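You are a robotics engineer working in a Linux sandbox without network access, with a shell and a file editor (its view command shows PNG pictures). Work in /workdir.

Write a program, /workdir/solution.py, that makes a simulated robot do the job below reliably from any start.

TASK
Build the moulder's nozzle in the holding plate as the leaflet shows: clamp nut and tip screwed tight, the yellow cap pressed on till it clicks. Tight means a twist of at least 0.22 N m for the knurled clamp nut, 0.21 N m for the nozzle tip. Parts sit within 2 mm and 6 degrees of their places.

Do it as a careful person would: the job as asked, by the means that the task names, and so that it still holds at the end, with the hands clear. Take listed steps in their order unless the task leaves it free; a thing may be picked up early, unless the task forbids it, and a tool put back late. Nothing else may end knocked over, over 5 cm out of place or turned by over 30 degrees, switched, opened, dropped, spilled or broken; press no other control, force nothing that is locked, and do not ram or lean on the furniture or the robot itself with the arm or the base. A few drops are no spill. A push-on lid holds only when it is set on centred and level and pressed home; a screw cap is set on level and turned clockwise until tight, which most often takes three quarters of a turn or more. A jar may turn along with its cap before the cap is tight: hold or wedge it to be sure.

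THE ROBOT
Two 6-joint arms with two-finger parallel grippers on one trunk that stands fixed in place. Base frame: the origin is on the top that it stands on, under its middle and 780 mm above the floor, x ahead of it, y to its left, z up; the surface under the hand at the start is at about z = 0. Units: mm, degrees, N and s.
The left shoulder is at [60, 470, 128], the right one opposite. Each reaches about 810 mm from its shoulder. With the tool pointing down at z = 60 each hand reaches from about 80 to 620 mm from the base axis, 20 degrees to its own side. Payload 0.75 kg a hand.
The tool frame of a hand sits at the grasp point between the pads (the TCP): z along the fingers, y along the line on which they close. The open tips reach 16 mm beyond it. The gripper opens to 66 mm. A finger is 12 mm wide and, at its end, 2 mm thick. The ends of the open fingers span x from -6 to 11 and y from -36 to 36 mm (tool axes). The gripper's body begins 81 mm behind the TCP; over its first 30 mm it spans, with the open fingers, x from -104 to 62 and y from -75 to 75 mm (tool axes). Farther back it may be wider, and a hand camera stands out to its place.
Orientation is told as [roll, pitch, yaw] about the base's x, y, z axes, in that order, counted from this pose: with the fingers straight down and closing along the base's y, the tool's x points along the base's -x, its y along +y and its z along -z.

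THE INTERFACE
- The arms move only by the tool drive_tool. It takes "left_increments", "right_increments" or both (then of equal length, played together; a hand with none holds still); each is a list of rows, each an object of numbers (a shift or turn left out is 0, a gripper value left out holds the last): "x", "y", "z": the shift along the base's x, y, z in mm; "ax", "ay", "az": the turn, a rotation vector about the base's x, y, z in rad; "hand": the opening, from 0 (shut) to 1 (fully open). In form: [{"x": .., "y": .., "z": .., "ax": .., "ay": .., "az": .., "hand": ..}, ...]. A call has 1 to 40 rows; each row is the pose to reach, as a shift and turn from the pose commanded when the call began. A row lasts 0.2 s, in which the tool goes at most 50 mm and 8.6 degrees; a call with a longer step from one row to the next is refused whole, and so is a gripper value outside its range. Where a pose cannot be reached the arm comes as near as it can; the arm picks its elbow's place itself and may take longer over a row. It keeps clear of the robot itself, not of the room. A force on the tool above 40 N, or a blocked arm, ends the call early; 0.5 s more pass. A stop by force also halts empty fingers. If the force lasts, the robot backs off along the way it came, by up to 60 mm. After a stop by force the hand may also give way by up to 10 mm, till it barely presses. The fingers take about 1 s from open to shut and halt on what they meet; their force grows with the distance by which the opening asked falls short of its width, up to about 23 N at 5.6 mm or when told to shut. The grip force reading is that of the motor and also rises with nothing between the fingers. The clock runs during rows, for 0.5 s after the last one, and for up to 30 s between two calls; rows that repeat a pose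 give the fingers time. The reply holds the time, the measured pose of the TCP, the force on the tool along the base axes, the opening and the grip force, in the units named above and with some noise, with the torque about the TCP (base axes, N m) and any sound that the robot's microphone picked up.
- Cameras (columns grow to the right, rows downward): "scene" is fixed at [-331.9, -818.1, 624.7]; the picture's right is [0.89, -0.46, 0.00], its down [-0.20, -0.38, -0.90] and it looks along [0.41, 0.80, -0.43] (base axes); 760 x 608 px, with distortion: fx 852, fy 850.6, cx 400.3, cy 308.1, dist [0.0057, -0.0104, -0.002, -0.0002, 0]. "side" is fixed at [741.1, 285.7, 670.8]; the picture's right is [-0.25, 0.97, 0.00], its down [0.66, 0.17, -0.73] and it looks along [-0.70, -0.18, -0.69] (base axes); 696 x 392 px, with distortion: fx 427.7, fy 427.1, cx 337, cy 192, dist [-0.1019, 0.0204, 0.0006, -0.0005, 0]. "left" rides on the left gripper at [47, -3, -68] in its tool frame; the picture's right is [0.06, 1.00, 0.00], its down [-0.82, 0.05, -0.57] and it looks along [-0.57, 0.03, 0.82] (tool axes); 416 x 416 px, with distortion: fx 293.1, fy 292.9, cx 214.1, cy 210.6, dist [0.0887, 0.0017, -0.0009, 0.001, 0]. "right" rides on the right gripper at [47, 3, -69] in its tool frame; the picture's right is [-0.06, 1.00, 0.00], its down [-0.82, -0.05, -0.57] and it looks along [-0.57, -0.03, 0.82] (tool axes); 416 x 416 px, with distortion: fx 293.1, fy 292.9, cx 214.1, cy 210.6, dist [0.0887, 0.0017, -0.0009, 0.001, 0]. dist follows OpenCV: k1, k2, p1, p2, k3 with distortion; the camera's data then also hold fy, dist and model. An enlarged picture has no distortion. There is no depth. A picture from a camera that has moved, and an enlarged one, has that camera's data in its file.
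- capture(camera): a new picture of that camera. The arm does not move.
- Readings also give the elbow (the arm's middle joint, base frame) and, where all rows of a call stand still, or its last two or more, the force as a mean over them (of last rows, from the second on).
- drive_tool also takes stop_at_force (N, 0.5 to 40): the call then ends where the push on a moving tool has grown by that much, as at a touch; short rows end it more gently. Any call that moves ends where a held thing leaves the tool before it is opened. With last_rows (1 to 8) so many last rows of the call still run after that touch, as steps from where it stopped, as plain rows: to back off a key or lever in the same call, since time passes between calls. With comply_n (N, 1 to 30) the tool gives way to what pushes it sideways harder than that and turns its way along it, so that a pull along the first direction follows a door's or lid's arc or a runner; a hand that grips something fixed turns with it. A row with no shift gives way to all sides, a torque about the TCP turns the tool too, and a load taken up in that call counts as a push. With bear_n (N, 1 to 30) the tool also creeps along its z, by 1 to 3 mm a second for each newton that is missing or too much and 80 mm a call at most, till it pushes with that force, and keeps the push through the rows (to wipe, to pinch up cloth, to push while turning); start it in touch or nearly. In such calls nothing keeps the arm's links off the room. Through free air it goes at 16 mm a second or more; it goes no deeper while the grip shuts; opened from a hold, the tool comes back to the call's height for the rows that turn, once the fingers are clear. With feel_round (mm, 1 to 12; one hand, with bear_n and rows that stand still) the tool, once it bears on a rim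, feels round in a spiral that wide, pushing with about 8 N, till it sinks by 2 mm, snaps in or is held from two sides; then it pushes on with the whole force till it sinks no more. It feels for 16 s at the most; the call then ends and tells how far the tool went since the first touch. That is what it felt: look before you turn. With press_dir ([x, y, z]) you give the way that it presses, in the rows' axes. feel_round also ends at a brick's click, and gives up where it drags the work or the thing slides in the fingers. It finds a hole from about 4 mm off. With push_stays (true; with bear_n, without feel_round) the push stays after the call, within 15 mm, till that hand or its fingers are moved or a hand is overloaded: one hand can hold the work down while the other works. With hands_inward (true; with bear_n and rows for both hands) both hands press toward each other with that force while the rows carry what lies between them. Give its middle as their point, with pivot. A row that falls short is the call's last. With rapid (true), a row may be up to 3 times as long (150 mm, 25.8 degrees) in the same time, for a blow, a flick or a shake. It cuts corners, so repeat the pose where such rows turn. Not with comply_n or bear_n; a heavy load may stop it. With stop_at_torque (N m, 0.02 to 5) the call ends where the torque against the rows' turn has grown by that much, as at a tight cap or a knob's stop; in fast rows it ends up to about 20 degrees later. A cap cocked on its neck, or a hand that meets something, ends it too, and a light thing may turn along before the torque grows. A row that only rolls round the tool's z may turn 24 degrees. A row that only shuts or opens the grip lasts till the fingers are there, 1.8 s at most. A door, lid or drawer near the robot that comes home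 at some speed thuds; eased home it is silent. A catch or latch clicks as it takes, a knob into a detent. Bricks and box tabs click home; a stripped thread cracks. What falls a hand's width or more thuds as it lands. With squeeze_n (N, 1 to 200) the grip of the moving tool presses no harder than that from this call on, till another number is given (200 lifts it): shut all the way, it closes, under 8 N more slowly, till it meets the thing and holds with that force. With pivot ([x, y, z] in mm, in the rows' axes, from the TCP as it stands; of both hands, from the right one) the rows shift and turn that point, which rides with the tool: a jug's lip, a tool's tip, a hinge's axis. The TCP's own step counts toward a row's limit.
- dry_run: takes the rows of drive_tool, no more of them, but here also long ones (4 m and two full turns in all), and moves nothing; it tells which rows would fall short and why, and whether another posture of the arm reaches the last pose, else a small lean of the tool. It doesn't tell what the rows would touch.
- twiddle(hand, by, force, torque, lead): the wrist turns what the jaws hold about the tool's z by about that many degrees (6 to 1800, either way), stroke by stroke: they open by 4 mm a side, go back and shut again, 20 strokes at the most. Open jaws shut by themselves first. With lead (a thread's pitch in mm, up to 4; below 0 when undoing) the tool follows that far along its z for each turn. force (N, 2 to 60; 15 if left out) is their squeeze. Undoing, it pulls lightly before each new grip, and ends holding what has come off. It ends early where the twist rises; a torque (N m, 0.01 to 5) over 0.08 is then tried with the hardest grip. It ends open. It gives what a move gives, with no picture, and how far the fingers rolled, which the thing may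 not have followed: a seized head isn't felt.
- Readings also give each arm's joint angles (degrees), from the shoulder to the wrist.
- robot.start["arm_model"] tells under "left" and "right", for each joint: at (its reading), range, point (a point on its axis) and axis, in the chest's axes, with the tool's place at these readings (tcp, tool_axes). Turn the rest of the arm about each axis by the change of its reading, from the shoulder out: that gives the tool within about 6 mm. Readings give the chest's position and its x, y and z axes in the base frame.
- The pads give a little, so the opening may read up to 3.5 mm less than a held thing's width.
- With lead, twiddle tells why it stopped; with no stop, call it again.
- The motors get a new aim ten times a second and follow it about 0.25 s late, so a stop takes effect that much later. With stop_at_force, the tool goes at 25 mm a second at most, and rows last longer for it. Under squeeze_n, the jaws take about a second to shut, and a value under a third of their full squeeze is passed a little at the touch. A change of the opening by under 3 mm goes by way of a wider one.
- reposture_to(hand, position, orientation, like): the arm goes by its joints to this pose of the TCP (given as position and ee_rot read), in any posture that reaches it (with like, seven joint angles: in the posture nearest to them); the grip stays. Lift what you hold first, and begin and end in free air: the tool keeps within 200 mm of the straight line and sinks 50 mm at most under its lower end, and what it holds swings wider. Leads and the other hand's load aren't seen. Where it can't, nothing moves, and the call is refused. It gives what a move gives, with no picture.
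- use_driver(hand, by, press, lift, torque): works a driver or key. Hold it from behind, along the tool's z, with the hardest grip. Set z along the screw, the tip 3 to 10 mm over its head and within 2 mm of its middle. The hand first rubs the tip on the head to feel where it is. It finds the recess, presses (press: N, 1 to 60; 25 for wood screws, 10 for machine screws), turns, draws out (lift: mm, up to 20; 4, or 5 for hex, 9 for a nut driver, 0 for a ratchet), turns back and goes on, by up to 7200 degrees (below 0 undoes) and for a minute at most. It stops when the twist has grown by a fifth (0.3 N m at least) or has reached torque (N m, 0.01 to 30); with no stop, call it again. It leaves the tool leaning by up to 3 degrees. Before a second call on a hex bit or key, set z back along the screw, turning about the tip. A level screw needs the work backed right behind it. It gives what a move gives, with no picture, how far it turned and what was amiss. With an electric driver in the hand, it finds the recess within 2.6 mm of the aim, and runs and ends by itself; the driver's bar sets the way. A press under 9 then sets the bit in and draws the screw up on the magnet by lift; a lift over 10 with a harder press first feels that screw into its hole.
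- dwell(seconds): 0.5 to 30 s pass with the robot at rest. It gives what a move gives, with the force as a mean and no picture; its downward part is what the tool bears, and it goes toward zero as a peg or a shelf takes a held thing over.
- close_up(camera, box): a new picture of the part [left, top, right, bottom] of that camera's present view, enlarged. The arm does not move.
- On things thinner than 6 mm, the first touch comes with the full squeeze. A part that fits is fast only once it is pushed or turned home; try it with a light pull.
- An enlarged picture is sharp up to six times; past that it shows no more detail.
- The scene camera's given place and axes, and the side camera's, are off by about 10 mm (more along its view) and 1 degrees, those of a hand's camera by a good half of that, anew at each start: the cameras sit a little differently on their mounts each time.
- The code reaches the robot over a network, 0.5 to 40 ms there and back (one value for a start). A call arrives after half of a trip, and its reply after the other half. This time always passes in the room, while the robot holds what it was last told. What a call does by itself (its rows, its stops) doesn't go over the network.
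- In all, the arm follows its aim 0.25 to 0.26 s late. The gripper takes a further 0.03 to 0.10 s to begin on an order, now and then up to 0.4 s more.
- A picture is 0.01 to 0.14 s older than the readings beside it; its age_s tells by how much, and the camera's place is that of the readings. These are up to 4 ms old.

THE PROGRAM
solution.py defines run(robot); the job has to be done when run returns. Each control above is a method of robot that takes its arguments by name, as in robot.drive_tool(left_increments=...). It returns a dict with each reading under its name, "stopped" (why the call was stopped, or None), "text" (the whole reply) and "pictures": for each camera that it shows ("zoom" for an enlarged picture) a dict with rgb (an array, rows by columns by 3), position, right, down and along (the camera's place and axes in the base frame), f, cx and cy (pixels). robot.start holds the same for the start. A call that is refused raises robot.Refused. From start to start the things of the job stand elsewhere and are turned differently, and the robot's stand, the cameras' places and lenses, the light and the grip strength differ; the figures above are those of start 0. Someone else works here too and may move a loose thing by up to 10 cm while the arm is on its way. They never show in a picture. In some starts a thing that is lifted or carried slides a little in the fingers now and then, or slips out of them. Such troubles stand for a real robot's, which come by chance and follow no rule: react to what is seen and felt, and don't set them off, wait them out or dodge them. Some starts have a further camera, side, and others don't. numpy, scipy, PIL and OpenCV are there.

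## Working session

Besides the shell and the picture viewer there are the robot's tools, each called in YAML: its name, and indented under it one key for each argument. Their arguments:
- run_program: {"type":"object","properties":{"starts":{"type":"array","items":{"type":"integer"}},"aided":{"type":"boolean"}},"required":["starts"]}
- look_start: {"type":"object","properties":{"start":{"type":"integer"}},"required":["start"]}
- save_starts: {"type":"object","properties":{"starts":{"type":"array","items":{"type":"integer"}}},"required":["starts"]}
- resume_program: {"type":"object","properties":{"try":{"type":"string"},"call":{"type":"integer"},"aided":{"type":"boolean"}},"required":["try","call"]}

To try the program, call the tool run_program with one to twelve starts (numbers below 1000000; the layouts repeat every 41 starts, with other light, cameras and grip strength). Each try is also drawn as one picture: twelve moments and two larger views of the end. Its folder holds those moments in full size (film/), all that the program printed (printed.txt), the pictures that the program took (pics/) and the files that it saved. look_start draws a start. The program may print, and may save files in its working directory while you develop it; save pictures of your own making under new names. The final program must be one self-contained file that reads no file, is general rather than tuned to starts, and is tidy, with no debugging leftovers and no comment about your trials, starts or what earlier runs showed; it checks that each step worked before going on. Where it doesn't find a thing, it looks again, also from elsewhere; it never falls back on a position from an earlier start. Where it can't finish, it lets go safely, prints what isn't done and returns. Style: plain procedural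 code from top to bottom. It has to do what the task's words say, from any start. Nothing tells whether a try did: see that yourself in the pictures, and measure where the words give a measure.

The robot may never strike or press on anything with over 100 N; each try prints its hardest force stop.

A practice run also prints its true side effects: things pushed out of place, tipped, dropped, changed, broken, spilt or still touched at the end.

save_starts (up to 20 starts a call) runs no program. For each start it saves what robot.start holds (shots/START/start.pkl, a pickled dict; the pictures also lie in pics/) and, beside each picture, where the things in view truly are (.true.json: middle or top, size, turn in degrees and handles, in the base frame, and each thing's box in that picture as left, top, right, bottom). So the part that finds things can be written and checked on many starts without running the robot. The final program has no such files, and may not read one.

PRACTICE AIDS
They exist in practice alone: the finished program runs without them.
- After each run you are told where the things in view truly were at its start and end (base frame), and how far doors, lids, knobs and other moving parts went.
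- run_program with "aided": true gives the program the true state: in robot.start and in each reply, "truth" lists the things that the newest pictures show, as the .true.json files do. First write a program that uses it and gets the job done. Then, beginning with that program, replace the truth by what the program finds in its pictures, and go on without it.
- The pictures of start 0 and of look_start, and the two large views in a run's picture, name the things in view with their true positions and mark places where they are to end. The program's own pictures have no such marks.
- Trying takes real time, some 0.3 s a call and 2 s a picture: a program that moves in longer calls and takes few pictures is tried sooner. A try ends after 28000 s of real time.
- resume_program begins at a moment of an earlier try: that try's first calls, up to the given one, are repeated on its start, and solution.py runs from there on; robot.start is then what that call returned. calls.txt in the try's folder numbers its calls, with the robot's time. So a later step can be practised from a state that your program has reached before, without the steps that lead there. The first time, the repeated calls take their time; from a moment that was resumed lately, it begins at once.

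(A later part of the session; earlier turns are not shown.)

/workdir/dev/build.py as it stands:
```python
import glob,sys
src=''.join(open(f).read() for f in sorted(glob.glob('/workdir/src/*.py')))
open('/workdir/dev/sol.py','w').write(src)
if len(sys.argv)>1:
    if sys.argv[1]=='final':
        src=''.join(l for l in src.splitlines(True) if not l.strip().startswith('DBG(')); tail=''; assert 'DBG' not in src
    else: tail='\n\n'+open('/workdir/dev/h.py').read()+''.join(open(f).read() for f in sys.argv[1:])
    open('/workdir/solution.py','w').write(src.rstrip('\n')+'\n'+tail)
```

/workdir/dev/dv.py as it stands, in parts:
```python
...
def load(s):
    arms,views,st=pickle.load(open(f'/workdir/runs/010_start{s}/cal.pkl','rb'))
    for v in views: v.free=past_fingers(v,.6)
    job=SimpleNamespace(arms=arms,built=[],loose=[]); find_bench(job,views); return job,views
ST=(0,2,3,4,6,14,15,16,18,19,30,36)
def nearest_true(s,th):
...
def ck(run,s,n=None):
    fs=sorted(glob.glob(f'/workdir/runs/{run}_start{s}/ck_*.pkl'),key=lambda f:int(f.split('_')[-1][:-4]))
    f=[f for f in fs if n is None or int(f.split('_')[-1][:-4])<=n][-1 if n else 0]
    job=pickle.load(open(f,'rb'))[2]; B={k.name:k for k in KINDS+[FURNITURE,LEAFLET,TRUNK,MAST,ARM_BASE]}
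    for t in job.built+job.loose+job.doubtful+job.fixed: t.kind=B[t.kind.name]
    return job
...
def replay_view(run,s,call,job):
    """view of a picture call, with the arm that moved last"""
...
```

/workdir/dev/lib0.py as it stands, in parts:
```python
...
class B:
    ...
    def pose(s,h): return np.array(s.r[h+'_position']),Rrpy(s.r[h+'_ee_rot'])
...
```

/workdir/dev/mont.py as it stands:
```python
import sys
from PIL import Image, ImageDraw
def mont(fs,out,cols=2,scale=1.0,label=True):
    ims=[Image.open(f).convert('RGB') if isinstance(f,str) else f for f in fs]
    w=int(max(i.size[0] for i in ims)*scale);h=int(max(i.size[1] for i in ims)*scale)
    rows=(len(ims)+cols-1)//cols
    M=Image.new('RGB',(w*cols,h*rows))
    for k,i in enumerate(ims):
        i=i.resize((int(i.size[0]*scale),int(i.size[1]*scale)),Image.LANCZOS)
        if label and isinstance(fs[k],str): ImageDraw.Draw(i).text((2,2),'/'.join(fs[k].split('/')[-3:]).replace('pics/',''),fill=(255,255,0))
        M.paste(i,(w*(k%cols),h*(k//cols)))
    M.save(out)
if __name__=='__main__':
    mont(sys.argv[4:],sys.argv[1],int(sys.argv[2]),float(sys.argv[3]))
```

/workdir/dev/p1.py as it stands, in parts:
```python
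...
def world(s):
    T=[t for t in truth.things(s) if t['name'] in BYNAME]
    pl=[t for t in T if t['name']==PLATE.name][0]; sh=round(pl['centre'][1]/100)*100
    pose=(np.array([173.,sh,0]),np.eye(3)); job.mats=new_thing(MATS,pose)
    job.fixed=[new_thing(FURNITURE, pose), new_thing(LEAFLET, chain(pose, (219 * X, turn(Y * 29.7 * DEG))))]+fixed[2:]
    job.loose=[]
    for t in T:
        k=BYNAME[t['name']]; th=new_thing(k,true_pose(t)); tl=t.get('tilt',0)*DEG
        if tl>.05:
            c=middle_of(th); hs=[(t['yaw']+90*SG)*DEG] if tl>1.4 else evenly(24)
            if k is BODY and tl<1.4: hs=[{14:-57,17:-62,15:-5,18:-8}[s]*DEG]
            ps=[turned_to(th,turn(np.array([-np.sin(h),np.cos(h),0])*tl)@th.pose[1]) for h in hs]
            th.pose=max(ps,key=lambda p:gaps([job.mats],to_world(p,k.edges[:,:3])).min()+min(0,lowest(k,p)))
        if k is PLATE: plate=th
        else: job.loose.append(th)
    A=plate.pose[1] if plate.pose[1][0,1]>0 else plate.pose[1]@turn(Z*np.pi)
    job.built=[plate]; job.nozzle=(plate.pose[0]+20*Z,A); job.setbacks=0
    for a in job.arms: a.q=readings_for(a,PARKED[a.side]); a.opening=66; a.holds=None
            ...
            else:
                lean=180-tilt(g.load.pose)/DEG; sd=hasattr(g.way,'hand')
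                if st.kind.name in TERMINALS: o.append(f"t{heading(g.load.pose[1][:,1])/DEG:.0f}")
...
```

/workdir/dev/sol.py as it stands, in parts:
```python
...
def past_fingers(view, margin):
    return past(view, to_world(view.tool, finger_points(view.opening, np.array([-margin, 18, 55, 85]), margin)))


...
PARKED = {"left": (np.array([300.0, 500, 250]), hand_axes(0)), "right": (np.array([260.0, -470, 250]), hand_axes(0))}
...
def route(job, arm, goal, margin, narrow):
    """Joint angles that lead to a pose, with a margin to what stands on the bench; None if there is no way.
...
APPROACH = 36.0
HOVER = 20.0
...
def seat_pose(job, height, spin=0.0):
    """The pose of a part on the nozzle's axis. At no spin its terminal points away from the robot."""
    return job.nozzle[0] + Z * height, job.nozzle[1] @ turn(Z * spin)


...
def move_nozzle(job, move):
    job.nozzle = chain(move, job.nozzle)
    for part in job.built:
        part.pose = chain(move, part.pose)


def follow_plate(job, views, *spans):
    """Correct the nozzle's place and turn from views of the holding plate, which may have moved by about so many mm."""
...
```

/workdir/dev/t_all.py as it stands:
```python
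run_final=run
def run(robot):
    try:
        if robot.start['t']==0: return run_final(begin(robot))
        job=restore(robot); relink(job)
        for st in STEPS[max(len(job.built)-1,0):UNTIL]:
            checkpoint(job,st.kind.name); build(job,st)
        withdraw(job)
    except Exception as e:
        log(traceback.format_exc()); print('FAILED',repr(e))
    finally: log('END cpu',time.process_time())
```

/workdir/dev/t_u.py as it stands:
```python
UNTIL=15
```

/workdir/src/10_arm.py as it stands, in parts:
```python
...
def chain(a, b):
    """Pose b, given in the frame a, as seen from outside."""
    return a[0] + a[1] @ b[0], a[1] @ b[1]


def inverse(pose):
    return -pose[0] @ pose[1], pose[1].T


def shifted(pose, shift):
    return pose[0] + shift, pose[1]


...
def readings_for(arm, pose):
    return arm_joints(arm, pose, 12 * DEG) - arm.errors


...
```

```bash
cd /workdir/dev && python3 - <<'E'
s=open('dv.py').read()
s=s.replace("    for v in views: v.free=past_fingers(v,.6)\n","    for v in views: v.free=past_fingers(v,.6)\n    for a in arms: a.errors=a.errors[:6]\n")
s=s.replace("    return job\ndef pic","    for a in job.arms: a.errors=a.errors[:6]\n    return job\ndef pic")
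open('dv.py','w').write(s)
s=open('p1.py').read().replace("job.setbacks=0","job.setbacks=0; job.failed_grips=[]")
s=s.replace("                lean=180","""                a=g.arm; a.opening=g.opening
                if len(sys.argv)>0:
                    for goal in (shifted(g.pose,-APPROACH*g.pose[1][:,2]),)+((chain(seat_pose(job,st.mouth+HOVER,g.way.spin),inverse(g.load.pose)),) if hasattr(g.way,'spin') else ()):
                        t1=time.time()
                        for n,care in enumerate(((32,0),(20,0),(20,1.5),(20,3.5))):
                            w=route(job,a,goal,*care)
                            if w: break
                        if n or time.time()-t1>2: o.append(f'[{nm} R{n}{"" if w else "X"} {time.time()-t1:.0f}s]')
                        a.q=readings_for(a,goal); a.holds=g.load
                    a.holds=None; a.q=readings_for(a,PARKED[a.side])
                lean=180""")
open('p1.py','w').write(s)
E
cat > q8.py <<'E'
from dv import *
for c in (185,195,224,226,235,240,283,296,329):
    job=ck('025',38,172); v=replay_view('025',38,c,job); t=time.time(); print(c,end=' '); follow_plate(job,[v],4,12,35)
    job=ck('025',38,172); move_nozzle(job,(np.array([30,-25,0.]),np.eye(3))); print('   ',end=' ');follow_plate(job,[v],4,12,35)
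E
export OMP_NUM_THREADS=1; python3 q8.py; (python3 p1.py 1 18 26 32 36 0 8 > /tmp/a1 & python3 p1.py 1 38 12 14 30 20 31 > /tmp/a2; wait); cat /tmp/a1 /tmp/a2
```

```text
185 plate 0.6776926547666139 [ 4.73 -4.98 -0.61] 4.175102761397567
    plate 0.5433546145390805 [-25.22  19.44  -0.54] 3.818269028281373
195 plate 0.7276168498587101 [ 6.76 -3.91 -0.42] 3.873572586214365
    plate 0.669560559223153 [-23.34  20.93   0.4 ] 3.894555373955503
224 plate 0.6151743656446954 [12.66  3.1  -1.27] 9.21123472786446
    plate 0.7777492507749241 [-17.16  28.08  -0.71] 9.578194371364456
226 plate 0.4845479329427083 [13.25  1.6  -0.66] 9.204705319328065
    plate 0.537689547129285 [-16.95  26.65  -0.65] 9.260896741445857
235 plate 0.5530166877771762 [15.92 -2.22 -0.33] 9.852385262046116
    plate 0.6335513714662532 [-14.2   22.31  -2.11] 9.338750726954041
240 plate 0.7665341410774011 [14.29  2.94 -2.35] 9.165787279324691
    plate 0.7347582478510332 [-15.64  27.8   -2.11] 9.273128165201332
283 plate 0.7912706317323627 [15.16  0.7  -0.52] 9.441886822698047
    plate 0.5884534798416436 [-14.9   25.57  -0.33] 9.424084270349299
296 plate 0.7144095543587562 [14.19  1.8  -0.36] 9.29915785791241
    plate 0.6047516916654748 [-15.38  27.05  -0.56] 9.280839842489367
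329 plate 0.7191737431032649 [15.51  0.39 -0.47] 9.595642011656523
    plate 0.5944069391564478 [-14.47  25.33  -0.62] 9.75223589047985
18 bod@37:r63,r8 t31 ban:l18,r9 t-0 t-0 t-0 13s
26 fil:l18,r9 ele:l18,r9 t-0 t-0 t-0 t30 cap:l27,r9 14s
32 ele@90:r45,r9 t8 t-0 t-0 t-0 cop:l18,r9 cap:l27,r9 15s
36 t161 t-0 t-0 t-0 15s
0 bod@91:r45,r8 [ban@14 R1 2s] t-151 t-15 t-0 t-0 cap:l18,r9 17s
8 t31 ban:l18,r8 t-30 t-15 t-15 15s
38 ele@90:r45,r9 t30 t15 t-0 t-0 12s
12 bod@91:r36,r8 t-0 t-0 t-0 t15 cop@25:r54,r6 14s
14 bod@71:r63,r3 t-0 t-0 t-0 t-0 cap:r0,r1 16s
30 fil@90:r54,r7,set0 ele:r27,r9 ele@90:r54,r8 t-45 t-15 t-15 t-15 13s
20 ele@90:r45,r9 t-15 t-15 t-15 t-15 tip:r18,r7 13s
31 ele:r27,r9 t-0 t-0 t-0 [ban R1 1s] t-150 tip:r27,r8 15s
```

```bash
cd /workdir; python3 dev/build.py dev/t_all.py dev/t_u.py
```

```text
(no output)
```

run_program:
  starts: [79,73,90,100,67,64,37,39,40,50,71,52]
  aided: true

```text
start 79: the program ran to its end; ended at 1149 s after 583 calls; force stops 0; side effects: none; picture: runs/028_start79/film.png
truly, at the start (base frame, mm): holding plate middle [265.0, 6.0, 16.0], turned -93.0 degrees; nozzle body middle [173.0, -254.0, 72.0], turned -128.0 degrees; melt filter middle [132.0, 42.0, 8.0], turned -21.0 degrees; mixing element middle [163.0, -123.0, 9.0], turned -10.0 degrees; mixing element middle [232.0, -79.0, 8.0], turned -1.0 degrees; mixing element middle [263.0, -206.0, 17.0], turned -137.0 degrees; mixing element middle [325.0, -129.0, 17.0], turned 148.0 degrees; insulating ring middle [220.0, 145.0, 13.0], turned -90.0 degrees; heater band middle [216.0, 243.0, 18.0], turned 0.0 degrees; heater band middle [278.0, 219.0, 18.0], turned -108.0 degrees; sensor ring middle [290.0, 139.0, 13.0], turned 180.0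 degrees; heater band middle [360.0, 243.0, 18.0], turned 0.0 degrees; copper sealing ring middle [174.0, -184.0, 12.0], turned 13.0 degrees; knurled clamp nut middle [360.0, 145.0, 14.0], turned -90.0 degrees; nozzle tip middle [391.0, -238.0, 26.0], turned 136.0 degrees; tip cap middle [320.0, -248.0, 16.0], turned 99.0 degrees
truly, at the end (base frame, mm): holding plate middle [265.0, 6.0, 16.0], turned -93.0 degrees; nozzle body middle [265.0, 6.0, 84.0], turned 144.0 degrees; melt filter middle [264.0, 7.0, 68.0], turned 146.0 degrees; mixing element middle [265.0, 6.0, 85.0], turned -18.0 degrees; mixing element middle [265.0, 7.0, 137.0], turned -155.0 degrees; mixing element middle [265.0, 7.0, 102.0], turned -48.0 degrees; mixing element middle [265.0, 7.0, 120.0], turned -111.0 degrees; insulating ring middle [265.0, 6.0, 42.0], turned -98.0 degrees; heater band middle [269.0, 6.0, 77.0], turned -94.0 degrees; heater band middle [270.0, 6.0, 57.0], turned -95.0 degrees; sensor ring middle [270.0, 6.0, 91.0], turned -94.0 degrees; heater band middle [269.0, 6.0, 106.0], turned -94.0 degrees; copper sealing ring middle [265.0, 6.0, 134.0], turned 4.0 degrees; knurled clamp nut middle [265.0, 6.0, 122.0], turned 15.0 degrees; nozzle tip middle [265.0, 6.0, 156.0], turned 136.0 degrees; tip cap middle [265.0, 6.0, 172.0], turned 146.0 degrees
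heater band: it slipped out of the fingers
The nozzle is built.

start 73: the program ran to its end; ended at 1030 s after 530 calls; force stops 0; side effects: none; picture: runs/028_start73/film.png
truly, at the start (base frame, mm): holding plate middle [308.0, 117.0, 16.0], turned 174.0 degrees; nozzle body middle [184.0, 99.0, 64.0], turned -172.0 degrees; melt filter middle [332.0, -65.0, 16.0], turned 1.0 degrees; mixing element middle [149.0, -158.0, 8.0], turned -89.0 degrees; mixing element middle [175.0, -90.0, 17.0], turned 111.0 degrees; mixing element middle [182.0, -54.0, 17.0], turned -24.0 degrees; mixing element middle [81.0, 233.0, 9.0], turned -19.0 degrees; insulating ring middle [220.0, 245.0, 13.0], turned -90.0 degrees; heater band middle [216.0, 409.0, 13.0], turned -23.0 degrees; heater band middle [296.0, 230.0, 18.0], turned -172.0 degrees; sensor ring middle [210.0, 332.0, 13.0], turned 81.0 degrees; heater band middle [360.0, 343.0, 18.0], turned 0.0 degrees; copper sealing ring middle [242.0, -124.0, 12.0], turned 83.0 degrees; knurled clamp nut middle [360.0, 245.0, 14.0], turned -90.0 degrees; nozzle tip middle [119.0, -14.0, 18.0], turned 99.0 degrees; tip cap middle [364.0, -97.0, 16.0], turned 92.0 degrees
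truly, at the end (base frame, mm): holding plate middle [308.0, 117.0, 16.0], turned 174.0 degrees; nozzle body middle [308.0, 117.0, 84.0], turned 111.0 degrees; melt filter middle [308.0, 117.0, 68.0], turned -154.0 degrees; mixing element middle [308.0, 117.0, 137.0], turned 147.0 degrees; mixing element middle [308.0, 117.0, 102.0], turned -36.0 degrees; mixing element middle [308.0, 117.0, 120.0], turned -135.0 degrees; mixing element middle [308.0, 117.0, 85.0], turned -60.0 degrees; insulating ring middle [308.0, 117.0, 42.0], turned -71.0 degrees; heater band middle [309.0, 121.0, 77.0], turned -8.0 degrees; heater band middle [309.0, 122.0, 57.0], turned -7.0 degrees; sensor ring middle [309.0, 123.0, 91.0], turned -8.0 degrees; heater band middle [308.0, 122.0, 106.0], turned -8.0 degrees; copper sealing ring middle [308.0, 117.0, 134.0], turned 110.0 degrees; knurled clamp nut middle [308.0, 117.0, 122.0], turned -22.0 degrees; nozzle tip middle [308.0, 117.0, 156.0], turned 66.0 degrees; tip cap middle [308.0, 117.0, 172.0], turned 86.0 degrees
heater band: the fingers didn't get hold of it
The nozzle is built.

start 90: the program ran to its end; ended at 1041 s after 509 calls; force stops 0; side effects: none; picture: runs/028_start90/film.png
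truly, at the start (base frame, mm): holding plate middle [316.0, 1.0, 16.0], turned 92.0 degrees; nozzle body middle [126.0, 0.0, 64.0], turned 48.0 degrees; melt filter middle [137.0, -78.0, 8.0], turned -26.0 degrees; mixing element middle [23.0, -175.0, 9.0], turned 103.0 degrees; mixing element middle [181.0, -68.0, 9.0], turned 134.0 degrees; mixing element middle [186.0, 7.0, 9.0], turned 109.0 degrees; mixing element middle [284.0, -237.0, 17.0], turned 79.0 degrees; insulating ring middle [215.0, 173.0, 13.0], turned 127.0 degrees; heater band middle [272.0, 261.0, 18.0], turned 86.0 degrees; heater band middle [221.0, 343.0, 10.0], turned 125.0 degrees; sensor ring middle [299.0, 199.0, 13.0], turned -87.0 degrees; heater band middle [360.0, 243.0, 18.0], turned 0.0 degrees; copper sealing ring middle [238.0, -152.0, 12.0], turned -148.0 degrees; knurled clamp nut middle [293.0, 115.0, 14.0], turned 10.0 degrees; nozzle tip middle [375.0, -186.0, 26.0], turned -31.0 degrees; tip cap middle [178.0, -225.0, 16.0], turned 157.0 degrees
truly, at the end (base frame, mm): holding plate middle [316.0, 1.0, 16.0], turned 92.0 degrees; nozzle body middle [316.0, 1.0, 84.0], turned -91.0 degrees; melt filter middle [316.0, 1.0, 68.0], turned 59.0 degrees; mixing element middle [316.0, 1.0, 85.0], turned -4.0 degrees; mixing element middle [316.0, 1.0, 102.0], turned -125.0 degrees; mixing element middle [316.0, 1.0, 120.0], turned -159.0 degrees; mixing element middle [316.0, 1.0, 137.0], turned 46.0 degrees; insulating ring middle [316.0, 1.0, 42.0], turned 142.0 degrees; heater band middle [321.0, 1.0, 77.0], turned -89.0 degrees; heater band middle [321.0, 1.0, 57.0], turned -90.0 degrees; sensor ring middle [322.0, 1.0, 91.0], turned -89.0 degrees; heater band middle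 [321.0, 1.0, 106.0], turned -90.0 degrees; copper sealing ring middle [316.0, 1.0, 134.0], turned 175.0 degrees; knurled clamp nut middle [316.0, 1.0, 122.0], turned 61.0 degrees; nozzle tip middle [316.0, 1.0, 156.0], turned -20.0 degrees; tip cap middle [316.0, 1.0, 172.0], turned 97.0 degrees
heater band: it slipped out of the fingers
The nozzle is built.

start 100: the program ran to its end; ended at 1214 s after 651 calls; force stops 1, the hardest at 40 N; side effects: none; picture: runs/028_start100/film.png
truly, at the start (base frame, mm): holding plate middle [285.0, 200.0, 16.0], turned -90.0 degrees; nozzle body middle [445.0, -64.0, 61.0], turned 172.0 degrees; melt filter middle [36.0, 127.0, 8.0], turned 28.0 degrees; mixing element middle [209.0, -31.0, 17.0], turned 17.0 degrees; mixing element middle [357.0, 21.0, 17.0], turned -178.0 degrees; mixing element middle [192.0, 177.0, 9.0], turned 129.0 degrees; mixing element middle [371.0, 264.0, 9.0], turned -101.0 degrees; insulating ring middle [220.0, 345.0, 13.0], turned -90.0 degrees; heater band middle [216.0, 443.0, 18.0], turned 0.0 degrees; heater band middle [288.0, 443.0, 18.0], turned 0.0 degrees; sensor ring middle [290.0, 339.0, 13.0], turned -180.0 degrees; heater band middle [360.0, 443.0, 18.0], turned 0.0 degrees; copper sealing ring middle [186.0, 19.0, 12.0], turned -84.0 degrees; knurled clamp nut middle [360.0, 345.0, 14.0], turned -90.0 degrees; nozzle tip middle [296.0, 12.0, 26.0], turned 141.0 degrees; tip cap middle [62.0, 215.0, 8.0], turned -25.0 degrees
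truly, at the end (base frame, mm): holding plate middle [285.0, 200.0, 16.0], turned -90.0 degrees; nozzle body middle [285.0, 200.0, 84.0], turned -153.0 degrees; melt filter middle [285.0, 200.0, 68.0], turned 140.0 degrees; mixing element middle [285.0, 200.0, 120.0], turned 88.0 degrees; mixing element middle [285.0, 200.0, 102.0], turned 132.0 degrees; mixing element middle [285.0, 200.0, 137.0], turned 22.0 degrees; insulating ring middle [285.0, 200.0, 42.0], turned -141.0 degrees; heater band middle [290.0, 200.0, 57.0], turned -90.0 degrees; heater band middle [290.0, 200.0, 77.0], turned -93.0 degrees; sensor ring middle [291.0, 200.0, 91.0], turned -93.0 degrees; heater band middle [290.0, 201.0, 106.0], turned -90.0 degrees; copper sealing ring middle [285.0, 200.0, 134.0], turned 163.0 degrees; knurled clamp nut middle [285.0, 200.0, 122.0], turned -17.0 degrees; nozzle tip middle [285.0, 200.0, 156.0], turned -145.0 degrees; tip cap middle [285.0, 200.0, 172.0], turned -109.0 degrees; pressure knob middle [350.0, -580.0, 112.0], turned to 200.0 degrees (shut 0.0, open 280.0)
truly, parts that move: pressure knob turns from 0 (shut) to 280 (open) degrees: 200 at the start, 200 to 200 on the way, 200 at the end
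The nozzle is built.

start 67: the program ran to its end; ended at 1017 s after 514 calls; force stops 0; side effects: none; picture: runs/028_start67/film.png
truly, at the start (base frame, mm): holding plate middle [277.0, 206.0, 16.0], turned -87.0 degrees; nozzle body middle [69.0, 226.0, 64.0], turned -73.0 degrees; melt filter middle [123.0, 351.0, 8.0], turned -85.0 degrees; mixing element middle [121.0, 171.0, 9.0], turned -135.0 degrees; mixing element middle [68.0, -40.0, 9.0], turned 74.0 degrees; mixing element middle [379.0, -13.0, 17.0], turned -154.0 degrees; mixing element middle [129.0, 260.0, 9.0], turned 95.0 degrees; insulating ring middle [220.0, 345.0, 13.0], turned -90.0 degrees; heater band middle [227.0, 432.0, 18.0], turned -178.0 degrees; heater band middle [288.0, 443.0, 18.0], turned 0.0 degrees; sensor ring middle [290.0, 339.0, 13.0], turned -180.0 degrees; heater band middle [222.0, 531.0, 10.0], turned -26.0 degrees; copper sealing ring middle [7.0, 226.0, 4.0], turned 97.0 degrees; knurled clamp nut middle [360.0, 345.0, 14.0], turned -90.0 degrees; nozzle tip middle [255.0, 61.0, 26.0], turned -175.0 degrees; tip cap middle [386.0, -68.0, 16.0], turned -121.0 degrees
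truly, at the end (base frame, mm): holding plate middle [277.0, 206.0, 16.0], turned -87.0 degrees; nozzle body middle [277.0, 206.0, 84.0], turned -89.0 degrees; melt filter middle [277.0, 206.0, 68.0], turned -92.0 degrees; mixing element middle [277.0, 206.0, 102.0], turned -159.0 degrees; mixing element middle [277.0, 206.0, 137.0], turned 53.0 degrees; mixing element middle [277.0, 206.0, 85.0], turned -10.0 degrees; mixing element middle [277.0, 206.0, 120.0], turned 170.0 degrees; insulating ring middle [277.0, 206.0, 42.0], turned -88.0 degrees; heater band middle [282.0, 206.0, 77.0], turned -88.0 degrees; heater band middle [282.0, 206.0, 106.0], turned -90.0 degrees; sensor ring middle [283.0, 207.0, 91.0], turned -88.0 degrees; heater band middle [282.0, 207.0, 57.0], turned -88.0 degrees; copper sealing ring middle [277.0, 206.0, 134.0], turned 14.0 degrees; knurled clamp nut middle [277.0, 206.0, 122.0], turned 4.0 degrees; nozzle tip middle [277.0, 206.0, 156.0], turned -159.0 degrees; tip cap middle [277.0, 206.0, 172.0], turned -140.0 degrees
heater band: its terminal is in a finger's way
The nozzle is built.

start 64: the program ran to its end; ended at 1188 s after 585 calls; force stops 0; side effects: none; picture: runs/028_start64/film.png
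truly, at the start (base frame, mm): holding plate middle [282.0, 105.0, 16.0], turned -92.0 degrees; nozzle body middle [73.0, 95.0, 64.0], turned -78.0 degrees; melt filter middle [175.0, -18.0, 16.0], turned 137.0 degrees; mixing element middle [131.0, 278.0, 9.0], turned 92.0 degrees; mixing element middle [97.0, 153.0, 9.0], turned -147.0 degrees; mixing element middle [186.0, -176.0, 17.0], turned -88.0 degrees; mixing element middle [185.0, 148.0, 9.0], turned -95.0 degrees; insulating ring middle [211.0, 255.0, 13.0], turned 38.0 degrees; heater band middle [234.0, 442.0, 10.0], turned -46.0 degrees; heater band middle [276.0, 318.0, 18.0], turned 177.0 degrees; sensor ring middle [290.0, 239.0, 13.0], turned 180.0 degrees; heater band middle [360.0, 343.0, 18.0], turned 0.0 degrees; copper sealing ring middle [339.0, -49.0, 12.0], turned 172.0 degrees; knurled clamp nut middle [360.0, 245.0, 14.0], turned -90.0 degrees; nozzle tip middle [403.0, -87.0, 23.0], turned 120.0 degrees; tip cap middle [176.0, -116.0, 16.0], turned -69.0 degrees
truly, at the end (base frame, mm): holding plate middle [282.0, 105.0, 16.0], turned -92.0 degrees; nozzle body middle [282.0, 105.0, 84.0], turned -155.0 degrees; melt filter middle [282.0, 105.0, 68.0], turned -131.0 degrees; mixing element middle [282.0, 106.0, 102.0], turned 93.0 degrees; mixing element middle [282.0, 106.0, 85.0], turned -47.0 degrees; mixing element middle [282.0, 106.0, 137.0], turned -71.0 degrees; mixing element middle [282.0, 106.0, 120.0], turned -94.0 degrees; insulating ring middle [282.0, 105.0, 42.0], turned -40.0 degrees; heater band middle [287.0, 104.0, 77.0], turned -95.0 degrees; heater band middle [287.0, 105.0, 57.0], turned -94.0 degrees; sensor ring middle [287.0, 105.0, 91.0], turned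 -94.0 degrees; heater band middle [286.0, 105.0, 106.0], turned -94.0 degrees; copper sealing ring middle [281.0, 105.0, 134.0], turned -37.0 degrees; knurled clamp nut middle [282.0, 105.0, 122.0], turned 2.0 degrees; nozzle tip middle [282.0, 105.0, 156.0], turned 175.0 degrees; tip cap middle [282.0, 105.0, 172.0], turned 163.0 degrees
knurled clamp nut: it isn't where it was seen
The nozzle is built.

start 37: the program ran to its end; ended at 1126 s after 541 calls; force stops 0; side effects: none; picture: runs/028_start37/film.png
truly, at the start (base frame, mm): holding plate middle [285.0, 0.0, 16.0], turned -90.0 degrees; nozzle body middle [367.0, -227.0, 72.0], turned 85.0 degrees; melt filter middle [329.0, -272.0, 16.0], turned -63.0 degrees; mixing element middle [230.0, 97.0, 17.0], turned 67.0 degrees; mixing element middle [367.0, -54.0, 9.0], turned 145.0 degrees; mixing element middle [186.0, -118.0, 17.0], turned -152.0 degrees; mixing element middle [194.0, 24.0, 9.0], turned 150.0 degrees; insulating ring middle [220.0, 145.0, 13.0], turned -90.0 degrees; heater band middle [264.0, 216.0, 18.0], turned -93.0 degrees; heater band middle [231.0, 347.0, 10.0], turned -118.0 degrees; sensor ring middle [290.0, 139.0, 13.0], turned 180.0 degrees; heater band middle [360.0, 243.0, 18.0], turned 0.0 degrees; copper sealing ring middle [60.0, -305.0, 4.0], turned -21.0 degrees; knurled clamp nut middle [360.0, 145.0, 14.0], turned -90.0 degrees; nozzle tip middle [160.0, -175.0, 23.0], turned -85.0 degrees; tip cap middle [120.0, -133.0, 8.0], turned -16.0 degrees
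truly, at the end (base frame, mm): holding plate middle [285.0, 0.0, 16.0], turned -90.0 degrees; nozzle body middle [285.0, 0.0, 84.0], turned 29.0 degrees; melt filter middle [285.0, 0.0, 68.0], turned -117.0 degrees; mixing element middle [285.0, 0.0, 120.0], turned 116.0 degrees; mixing element middle [285.0, 0.0, 102.0], turned -147.0 degrees; mixing element middle [285.0, 0.0, 137.0], turned -174.0 degrees; mixing element middle [285.0, 0.0, 85.0], turned 13.0 degrees; insulating ring middle [286.0, 0.0, 42.0], turned -106.0 degrees; heater band middle [290.0, 0.0, 57.0], turned -91.0 degrees; heater band middle [290.0, 0.0, 77.0], turned -91.0 degrees; sensor ring middle [291.0, 1.0, 91.0], turned -91.0 degrees; heater band middle [290.0, 1.0, 106.0], turned -91.0 degrees; copper sealing ring middle [285.0, 0.0, 134.0], turned 40.0 degrees; knurled clamp nut middle [285.0, 0.0, 122.0], turned -141.0 degrees; nozzle tip middle [285.0, 0.0, 156.0], turned 177.0 degrees; tip cap middle [285.0, 0.0, 172.0], turned -74.0 degrees
copper sealing ring: it isn't where it was seen
The nozzle is built.

start 39: the program ran to its end; ended at 1046 s after 518 calls; force stops 0; side effects: none; picture: runs/028_start39/film.png
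truly, at the start (base frame, mm): holding plate middle [270.0, -6.0, 16.0], turned -91.0 degrees; nozzle body middle [34.0, -131.0, 64.0], turned -26.0 degrees; melt filter middle [95.0, 192.0, 8.0], turned 87.0 degrees; mixing element middle [295.0, -154.0, 17.0], turned -115.0 degrees; mixing element middle [157.0, 35.0, 9.0], turned 115.0 degrees; mixing element middle [25.0, -262.0, 9.0], turned 165.0 degrees; mixing element middle [264.0, -271.0, 17.0], turned 175.0 degrees; insulating ring middle [220.0, 145.0, 13.0], turned -90.0 degrees; heater band middle [298.0, 178.0, 18.0], turned -170.0 degrees; heater band middle [215.0, 266.0, 18.0], turned -1.0 degrees; sensor ring middle [297.0, 108.0, 13.0], turned 5.0 degrees; heater band middle [322.0, 261.0, 18.0], turned 109.0 degrees; copper sealing ring middle [220.0, -210.0, 12.0], turned -90.0 degrees; knurled clamp nut middle [360.0, 145.0, 14.0], turned -90.0 degrees; nozzle tip middle [401.0, -203.0, 24.0], turned -160.0 degrees; tip cap middle [171.0, -52.0, 8.0], turned 7.0 degrees
truly, at the end (base frame, mm): holding plate middle [270.0, -6.0, 16.0], turned -91.0 degrees; nozzle body middle [270.0, -6.0, 84.0], turned -154.0 degrees; melt filter middle [270.0, -7.0, 68.0], turned -125.0 degrees; mixing element middle [270.0, -6.0, 120.0], turned -153.0 degrees; mixing element middle [271.0, -6.0, 102.0], turned 65.0 degrees; mixing element middle [271.0, -6.0, 137.0], turned 106.0 degrees; mixing element middle [271.0, -6.0, 85.0], turned 129.0 degrees; insulating ring middle [270.0, -6.0, 42.0], turned -99.0 degrees; heater band middle [276.0, -6.0, 77.0], turned -93.0 degrees; heater band middle [275.0, -7.0, 57.0], turned -93.0 degrees; sensor ring middle [276.0, -6.0, 91.0], turned -93.0 degrees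; heater band middle [276.0, -6.0, 106.0], turned -93.0 degrees; copper sealing ring middle [271.0, -6.0, 134.0], turned -108.0 degrees; knurled clamp nut middle [270.0, -6.0, 122.0], turned 29.0 degrees; nozzle tip middle [271.0, -6.0, 156.0], turned -24.0 degrees; tip cap middle [271.0, -6.0, 172.0], turned 65.0 degrees
The nozzle is built.

start 40: the program ran to its end; ended at 1076 s after 536 calls; force stops 0; side effects: none; picture: runs/028_start40/film.png
truly, at the start (base frame, mm): holding plate middle [320.0, 97.0, 16.0], turned -89.0 degrees; nozzle body middle [115.0, 162.0, 64.0], turned 53.0 degrees; melt filter middle [203.0, 122.0, 8.0], turned -178.0 degrees; mixing element middle [364.0, -21.0, 17.0], turned 65.0 degrees; mixing element middle [247.0, -125.0, 17.0], turned -132.0 degrees; mixing element middle [140.0, 1.0, 9.0], turned -37.0 degrees; mixing element middle [352.0, -63.0, 17.0], turned 4.0 degrees; insulating ring middle [220.0, 245.0, 13.0], turned -90.0 degrees; heater band middle [226.0, 432.0, 10.0], turned 112.0 degrees; heater band middle [248.0, 317.0, 18.0], turned -13.0 degrees; sensor ring middle [290.0, 239.0, 13.0], turned 180.0 degrees; heater band middle [360.0, 343.0, 18.0], turned 0.0 degrees; copper sealing ring middle [147.0, -221.0, 4.0], turned -114.0 degrees; knurled clamp nut middle [360.0, 245.0, 14.0], turned -90.0 degrees; nozzle tip middle [72.0, -56.0, 18.0], turned -30.0 degrees; tip cap middle [294.0, -169.0, 16.0], turned 117.0 degrees
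truly, at the end (base frame, mm): holding plate middle [320.0, 97.0, 16.0], turned -89.0 degrees; nozzle body middle [320.0, 97.0, 84.0], turned -32.0 degrees; melt filter middle [320.0, 98.0, 68.0], turned -124.0 degrees; mixing element middle [320.0, 97.0, 137.0], turned -149.0 degrees; mixing element middle [320.0, 97.0, 120.0], turned 133.0 degrees; mixing element middle [320.0, 97.0, 85.0], turned 43.0 degrees; mixing element middle [320.0, 97.0, 102.0], turned 19.0 degrees; insulating ring middle [320.0, 98.0, 42.0], turned -137.0 degrees; heater band middle [326.0, 97.0, 106.0], turned -91.0 degrees; heater band middle [325.0, 97.0, 57.0], turned -92.0 degrees; sensor ring middle [326.0, 97.0, 91.0], turned -92.0 degrees; heater band middle [325.0, 98.0, 77.0], turned -91.0 degrees; copper sealing ring middle [320.0, 97.0, 134.0], turned 139.0 degrees; knurled clamp nut middle [320.0, 97.0, 122.0], turned 9.0 degrees; nozzle tip middle [320.0, 97.0, 156.0], turned -102.0 degrees; tip cap middle [320.0, 97.0, 172.0], turned -138.0 degrees
mixing element: it isn't where it was seen
heater band: it slipped out of the fingers
The nozzle is built.

start 50: the program ran to its end; ended at 1153 s after 591 calls; force stops 0; side effects: none; picture: runs/028_start50/film.png
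truly, at the start (base frame, mm): holding plate middle [285.0, 0.0, 16.0], turned -90.0 degrees; nozzle body middle [181.0, -66.0, 64.0], turned -117.0 degrees; melt filter middle [200.0, 34.0, 8.0], turned -111.0 degrees; mixing element middle [64.0, 112.0, 9.0], turned 22.0 degrees; mixing element middle [130.0, -9.0, 9.0], turned -157.0 degrees; mixing element middle [109.0, -319.0, 9.0], turned 75.0 degrees; mixing element middle [184.0, 79.0, 9.0], turned 111.0 degrees; insulating ring middle [220.0, 145.0, 13.0], turned -90.0 degrees; heater band middle [347.0, 142.0, 18.0], turned 6.0 degrees; heater band middle [288.0, 243.0, 18.0], turned 0.0 degrees; sensor ring middle [282.0, 160.0, 13.0], turned 37.0 degrees; heater band middle [215.0, 231.0, 18.0], turned -4.0 degrees; copper sealing ring middle [259.0, -235.0, 12.0], turned -173.0 degrees; knurled clamp nut middle [223.0, 315.0, 6.0], turned -94.0 degrees; nozzle tip middle [154.0, -233.0, 22.0], turned -79.0 degrees; tip cap middle [127.0, -151.0, 8.0], turned 126.0 degrees
truly, at the end (base frame, mm): holding plate middle [315.0, 3.0, 16.0], turned -91.0 degrees; nozzle body middle [315.0, 3.0, 84.0], turned -154.0 degrees; melt filter middle [315.0, 2.0, 68.0], turned -2.0 degrees; mixing element middle [315.0, 3.0, 120.0], turned -5.0 degrees; mixing element middle [315.0, 3.0, 102.0], turned 36.0 degrees; mixing element middle [315.0, 2.0, 85.0], turned -143.0 degrees; mixing element middle [315.0, 3.0, 137.0], turned 170.0 degrees; insulating ring middle [315.0, 2.0, 42.0], turned -65.0 degrees; heater band middle [320.0, 2.0, 57.0], turned -93.0 degrees; heater band middle [319.0, 3.0, 106.0], turned -93.0 degrees; sensor ring middle [320.0, 3.0, 91.0], turned -93.0 degrees; heater band middle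 [320.0, 2.0, 77.0], turned -92.0 degrees; copper sealing ring middle [315.0, 3.0, 134.0], turned 166.0 degrees; knurled clamp nut middle [315.0, 3.0, 122.0], turned 138.0 degrees; nozzle tip middle [315.0, 3.0, 156.0], turned 133.0 degrees; tip cap middle [315.0, 3.0, 172.0], turned 67.0 degrees
nozzle body: the nozzle isn't where it was
nozzle body: it has turned too far in the fingers
knurled clamp nut: it slipped out of the fingers
The nozzle is built.

start 71: the program ran to its end; ended at 1834 s after 945 calls; force stops 0; side effects: none; picture: runs/028_start71/film.png
truly, at the start (base frame, mm): holding plate middle [296.0, 5.0, 16.0], turned 16.0 degrees; nozzle body middle [350.0, -130.0, 72.0], turned -90.0 degrees; melt filter middle [413.0, -236.0, 8.0], turned 91.0 degrees; mixing element middle [86.0, -255.0, 9.0], turned 6.0 degrees; mixing element middle [39.0, -72.0, 9.0], turned -74.0 degrees; mixing element middle [244.0, -78.0, 8.0], turned 1.0 degrees; mixing element middle [260.0, -219.0, 17.0], turned 121.0 degrees; insulating ring middle [220.0, 145.0, 13.0], turned -90.0 degrees; heater band middle [224.0, 330.0, 10.0], turned 157.0 degrees; heater band middle [275.0, 226.0, 18.0], turned -99.0 degrees; sensor ring middle [290.0, 139.0, 13.0], turned 180.0 degrees; heater band middle [360.0, 243.0, 18.0], turned 0.0 degrees; copper sealing ring middle [100.0, -207.0, 4.0], turned -73.0 degrees; knurled clamp nut middle [360.0, 145.0, 14.0], turned -90.0 degrees; nozzle tip middle [319.0, -259.0, 26.0], turned 96.0 degrees; tip cap middle [277.0, -141.0, 16.0], turned -107.0 degrees
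truly, at the end (base frame, mm): holding plate middle [296.0, 5.0, 16.0], turned 16.0 degrees; nozzle body middle [296.0, 5.0, 84.0], turned -107.0 degrees; melt filter middle [296.0, 5.0, 68.0], turned -109.0 degrees; mixing element middle [296.0, 5.0, 120.0], turned -91.0 degrees; mixing element middle [296.0, 5.0, 102.0], turned -90.0 degrees; mixing element middle [296.0, 5.0, 137.0], turned 139.0 degrees; mixing element middle [296.0, 5.0, 85.0], turned 10.0 degrees; insulating ring middle [296.0, 5.0, 42.0], turned -89.0 degrees; heater band middle [297.0, 0.0, 106.0], turned -166.0 degrees; heater band middle [297.0, 0.0, 57.0], turned -166.0 degrees; sensor ring middle [297.0, 0.0, 91.0], turned -166.0 degrees; heater band middle [297.0, 0.0, 77.0], turned -166.0 degrees; copper sealing ring middle [296.0, 4.0, 134.0], turned -140.0 degrees; knurled clamp nut middle [296.0, 5.0, 122.0], turned 128.0 degrees; nozzle tip middle [296.0, 5.0, 156.0], turned 176.0 degrees; tip cap middle [296.0, 5.0, 172.0], turned 40.0 degrees
The nozzle is built.

start 52: the program ran to its end; ended at 1209 s after 569 calls; force stops 0; side effects: none; picture: runs/028_start52/film.png
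truly, at the start (base frame, mm): holding plate middle [313.0, 5.0, 16.0], turned -92.0 degrees; nozzle body middle [89.0, -119.0, 15.0], turned -107.0 degrees; melt filter middle [352.0, -133.0, 16.0], turned 45.0 degrees; mixing element middle [115.0, -57.0, 9.0], turned -116.0 degrees; mixing element middle [173.0, -297.0, 9.0], turned 10.0 degrees; mixing element middle [196.0, -224.0, 17.0], turned -72.0 degrees; mixing element middle [120.0, 3.0, 9.0], turned -76.0 degrees; insulating ring middle [220.0, 145.0, 13.0], turned -90.0 degrees; heater band middle [217.0, 297.0, 15.0], turned 88.0 degrees; heater band middle [288.0, 243.0, 18.0], turned 0.0 degrees; sensor ring middle [291.0, 136.0, 13.0], turned 8.0 degrees; heater band middle [360.0, 243.0, 18.0], turned 0.0 degrees; copper sealing ring middle [283.0, -177.0, 12.0], turned 69.0 degrees; knurled clamp nut middle [360.0, 145.0, 14.0], turned -90.0 degrees; nozzle tip middle [231.0, -167.0, 26.0], turned 167.0 degrees; tip cap middle [377.0, -263.0, 16.0], turned 44.0 degrees
truly, at the end (base frame, mm): holding plate middle [313.0, 5.0, 16.0], turned -92.0 degrees; nozzle body middle [313.0, 5.0, 84.0], turned 145.0 degrees; melt filter middle [313.0, 5.0, 68.0], turned 60.0 degrees; mixing element middle [312.0, 5.0, 102.0], turned 15.0 degrees; mixing element middle [312.0, 6.0, 137.0], turned -83.0 degrees; mixing element middle [312.0, 6.0, 120.0], turned -77.0 degrees; mixing element middle [312.0, 6.0, 85.0], turned -60.0 degrees; insulating ring middle [312.0, 5.0, 42.0], turned -60.0 degrees; heater band middle [318.0, 4.0, 77.0], turned -92.0 degrees; heater band middle [318.0, 5.0, 57.0], turned -92.0 degrees; sensor ring middle [319.0, 5.0, 91.0], turned -95.0 degrees; heater band middle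 [318.0, 5.0, 106.0], turned -94.0 degrees; copper sealing ring middle [313.0, 5.0, 134.0], turned 131.0 degrees; knurled clamp nut middle [313.0, 5.0, 122.0], turned -97.0 degrees; nozzle tip middle [196.0, -204.0, 21.0], turned 125.0 degrees; tip cap middle [378.0, -255.0, 16.0], turned 45.0 degrees
nozzle body: the nozzle isn't where it was
nozzle body: the nozzle isn't where it was
heater band: the nozzle isn't where it was
heater band: the nozzle isn't where it was
nozzle tip: it slipped out of the fingers
nozzle tip: no hand can get at it
nozzle tip: no hand can get at it
nozzle tip: no hand can get at it
nozzle tip: no hand can get at it
nozzle tip: no hand can get at it
nozzle tip: no hand can get at it
nozzle tip: no hand can get at it
nozzle tip: no hand can get at it
nozzle tip: no hand can get at it
nozzle tip: no hand can get at it
nozzle tip: no hand can get at it
nozzle tip: no hand can get at it
nozzle tip: no hand can get at it
Stopped: the nozzle tip can't be put in its place. Not done: nozzle tip, tip cap
```

```bash
cd /workdir; wc -l src/*; grep -n stopped runs/028_start100/replies.txt | cut -c1-300 | head
```

```text
## 23 Dec 03:00: run 023 (12 starts) 9/11 built; one start was lost ("simulator could not run") and the call blocked for 28000 s (7h47)! A batch begun after 05:10 that hangs runs past the deadline -> lock in a final-form solution.py first.
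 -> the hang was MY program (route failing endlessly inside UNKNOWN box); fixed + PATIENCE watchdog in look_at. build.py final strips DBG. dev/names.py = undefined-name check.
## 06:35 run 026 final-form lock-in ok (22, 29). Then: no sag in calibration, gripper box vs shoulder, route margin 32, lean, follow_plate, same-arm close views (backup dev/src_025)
  327 src/10_arm.py
  165 src/15_shapes.py
   66 src/20_pictures.py
  103 src/25_fitting.py
  110 src/30_calibration.py
  172 src/40_finding.py
   88 src/50_moving.py
  142 src/55_looking.py
  131 src/60_planning.py
  288 src/70_handling.py
  283 src/80_fastening.py
 1875 total
38:69 152.8 drive_tool {'right_increments': 3} ([290.9, 181.3, 95.6], [2.1, 51.1, -127.2], [-3.2, -9.1, -2.9], [0.02, -0.08, 0.07], 27.1) stopped in row 3 (right hand): the force on the tool passed its limit at 40 N (the readings are from after the stop); the commanded pose is now the measured one [
374:516 950.4 drive_tool {'left_increments': 31, 'stop_at_torque': 0.13} ([285.6, 198.4, 137.5], [-0.2, -1.6, 32.7], [0.8, -1.7, 1.6], [0.06, 0.11, -0.06], 43.5) stopped in row 4 (left hand): the torque grew by the amount asked; the commanded pose is now the measured one ['stops so far: 1, the harde
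457:613 1149.8 drive_tool {'left_increments': 31, 'stop_at_torque': 0.13} ([287.2, 200.0, 158.2], [-1.2, -1.5, 67.5], [0.3, -0.7, 2.8], [0.11, 0.13, -0.05], 32.1) stopped in row 3 (left hand): the torque grew by the amount asked; the commanded pose is now the measured one ['stops so far: 1, the hard
```

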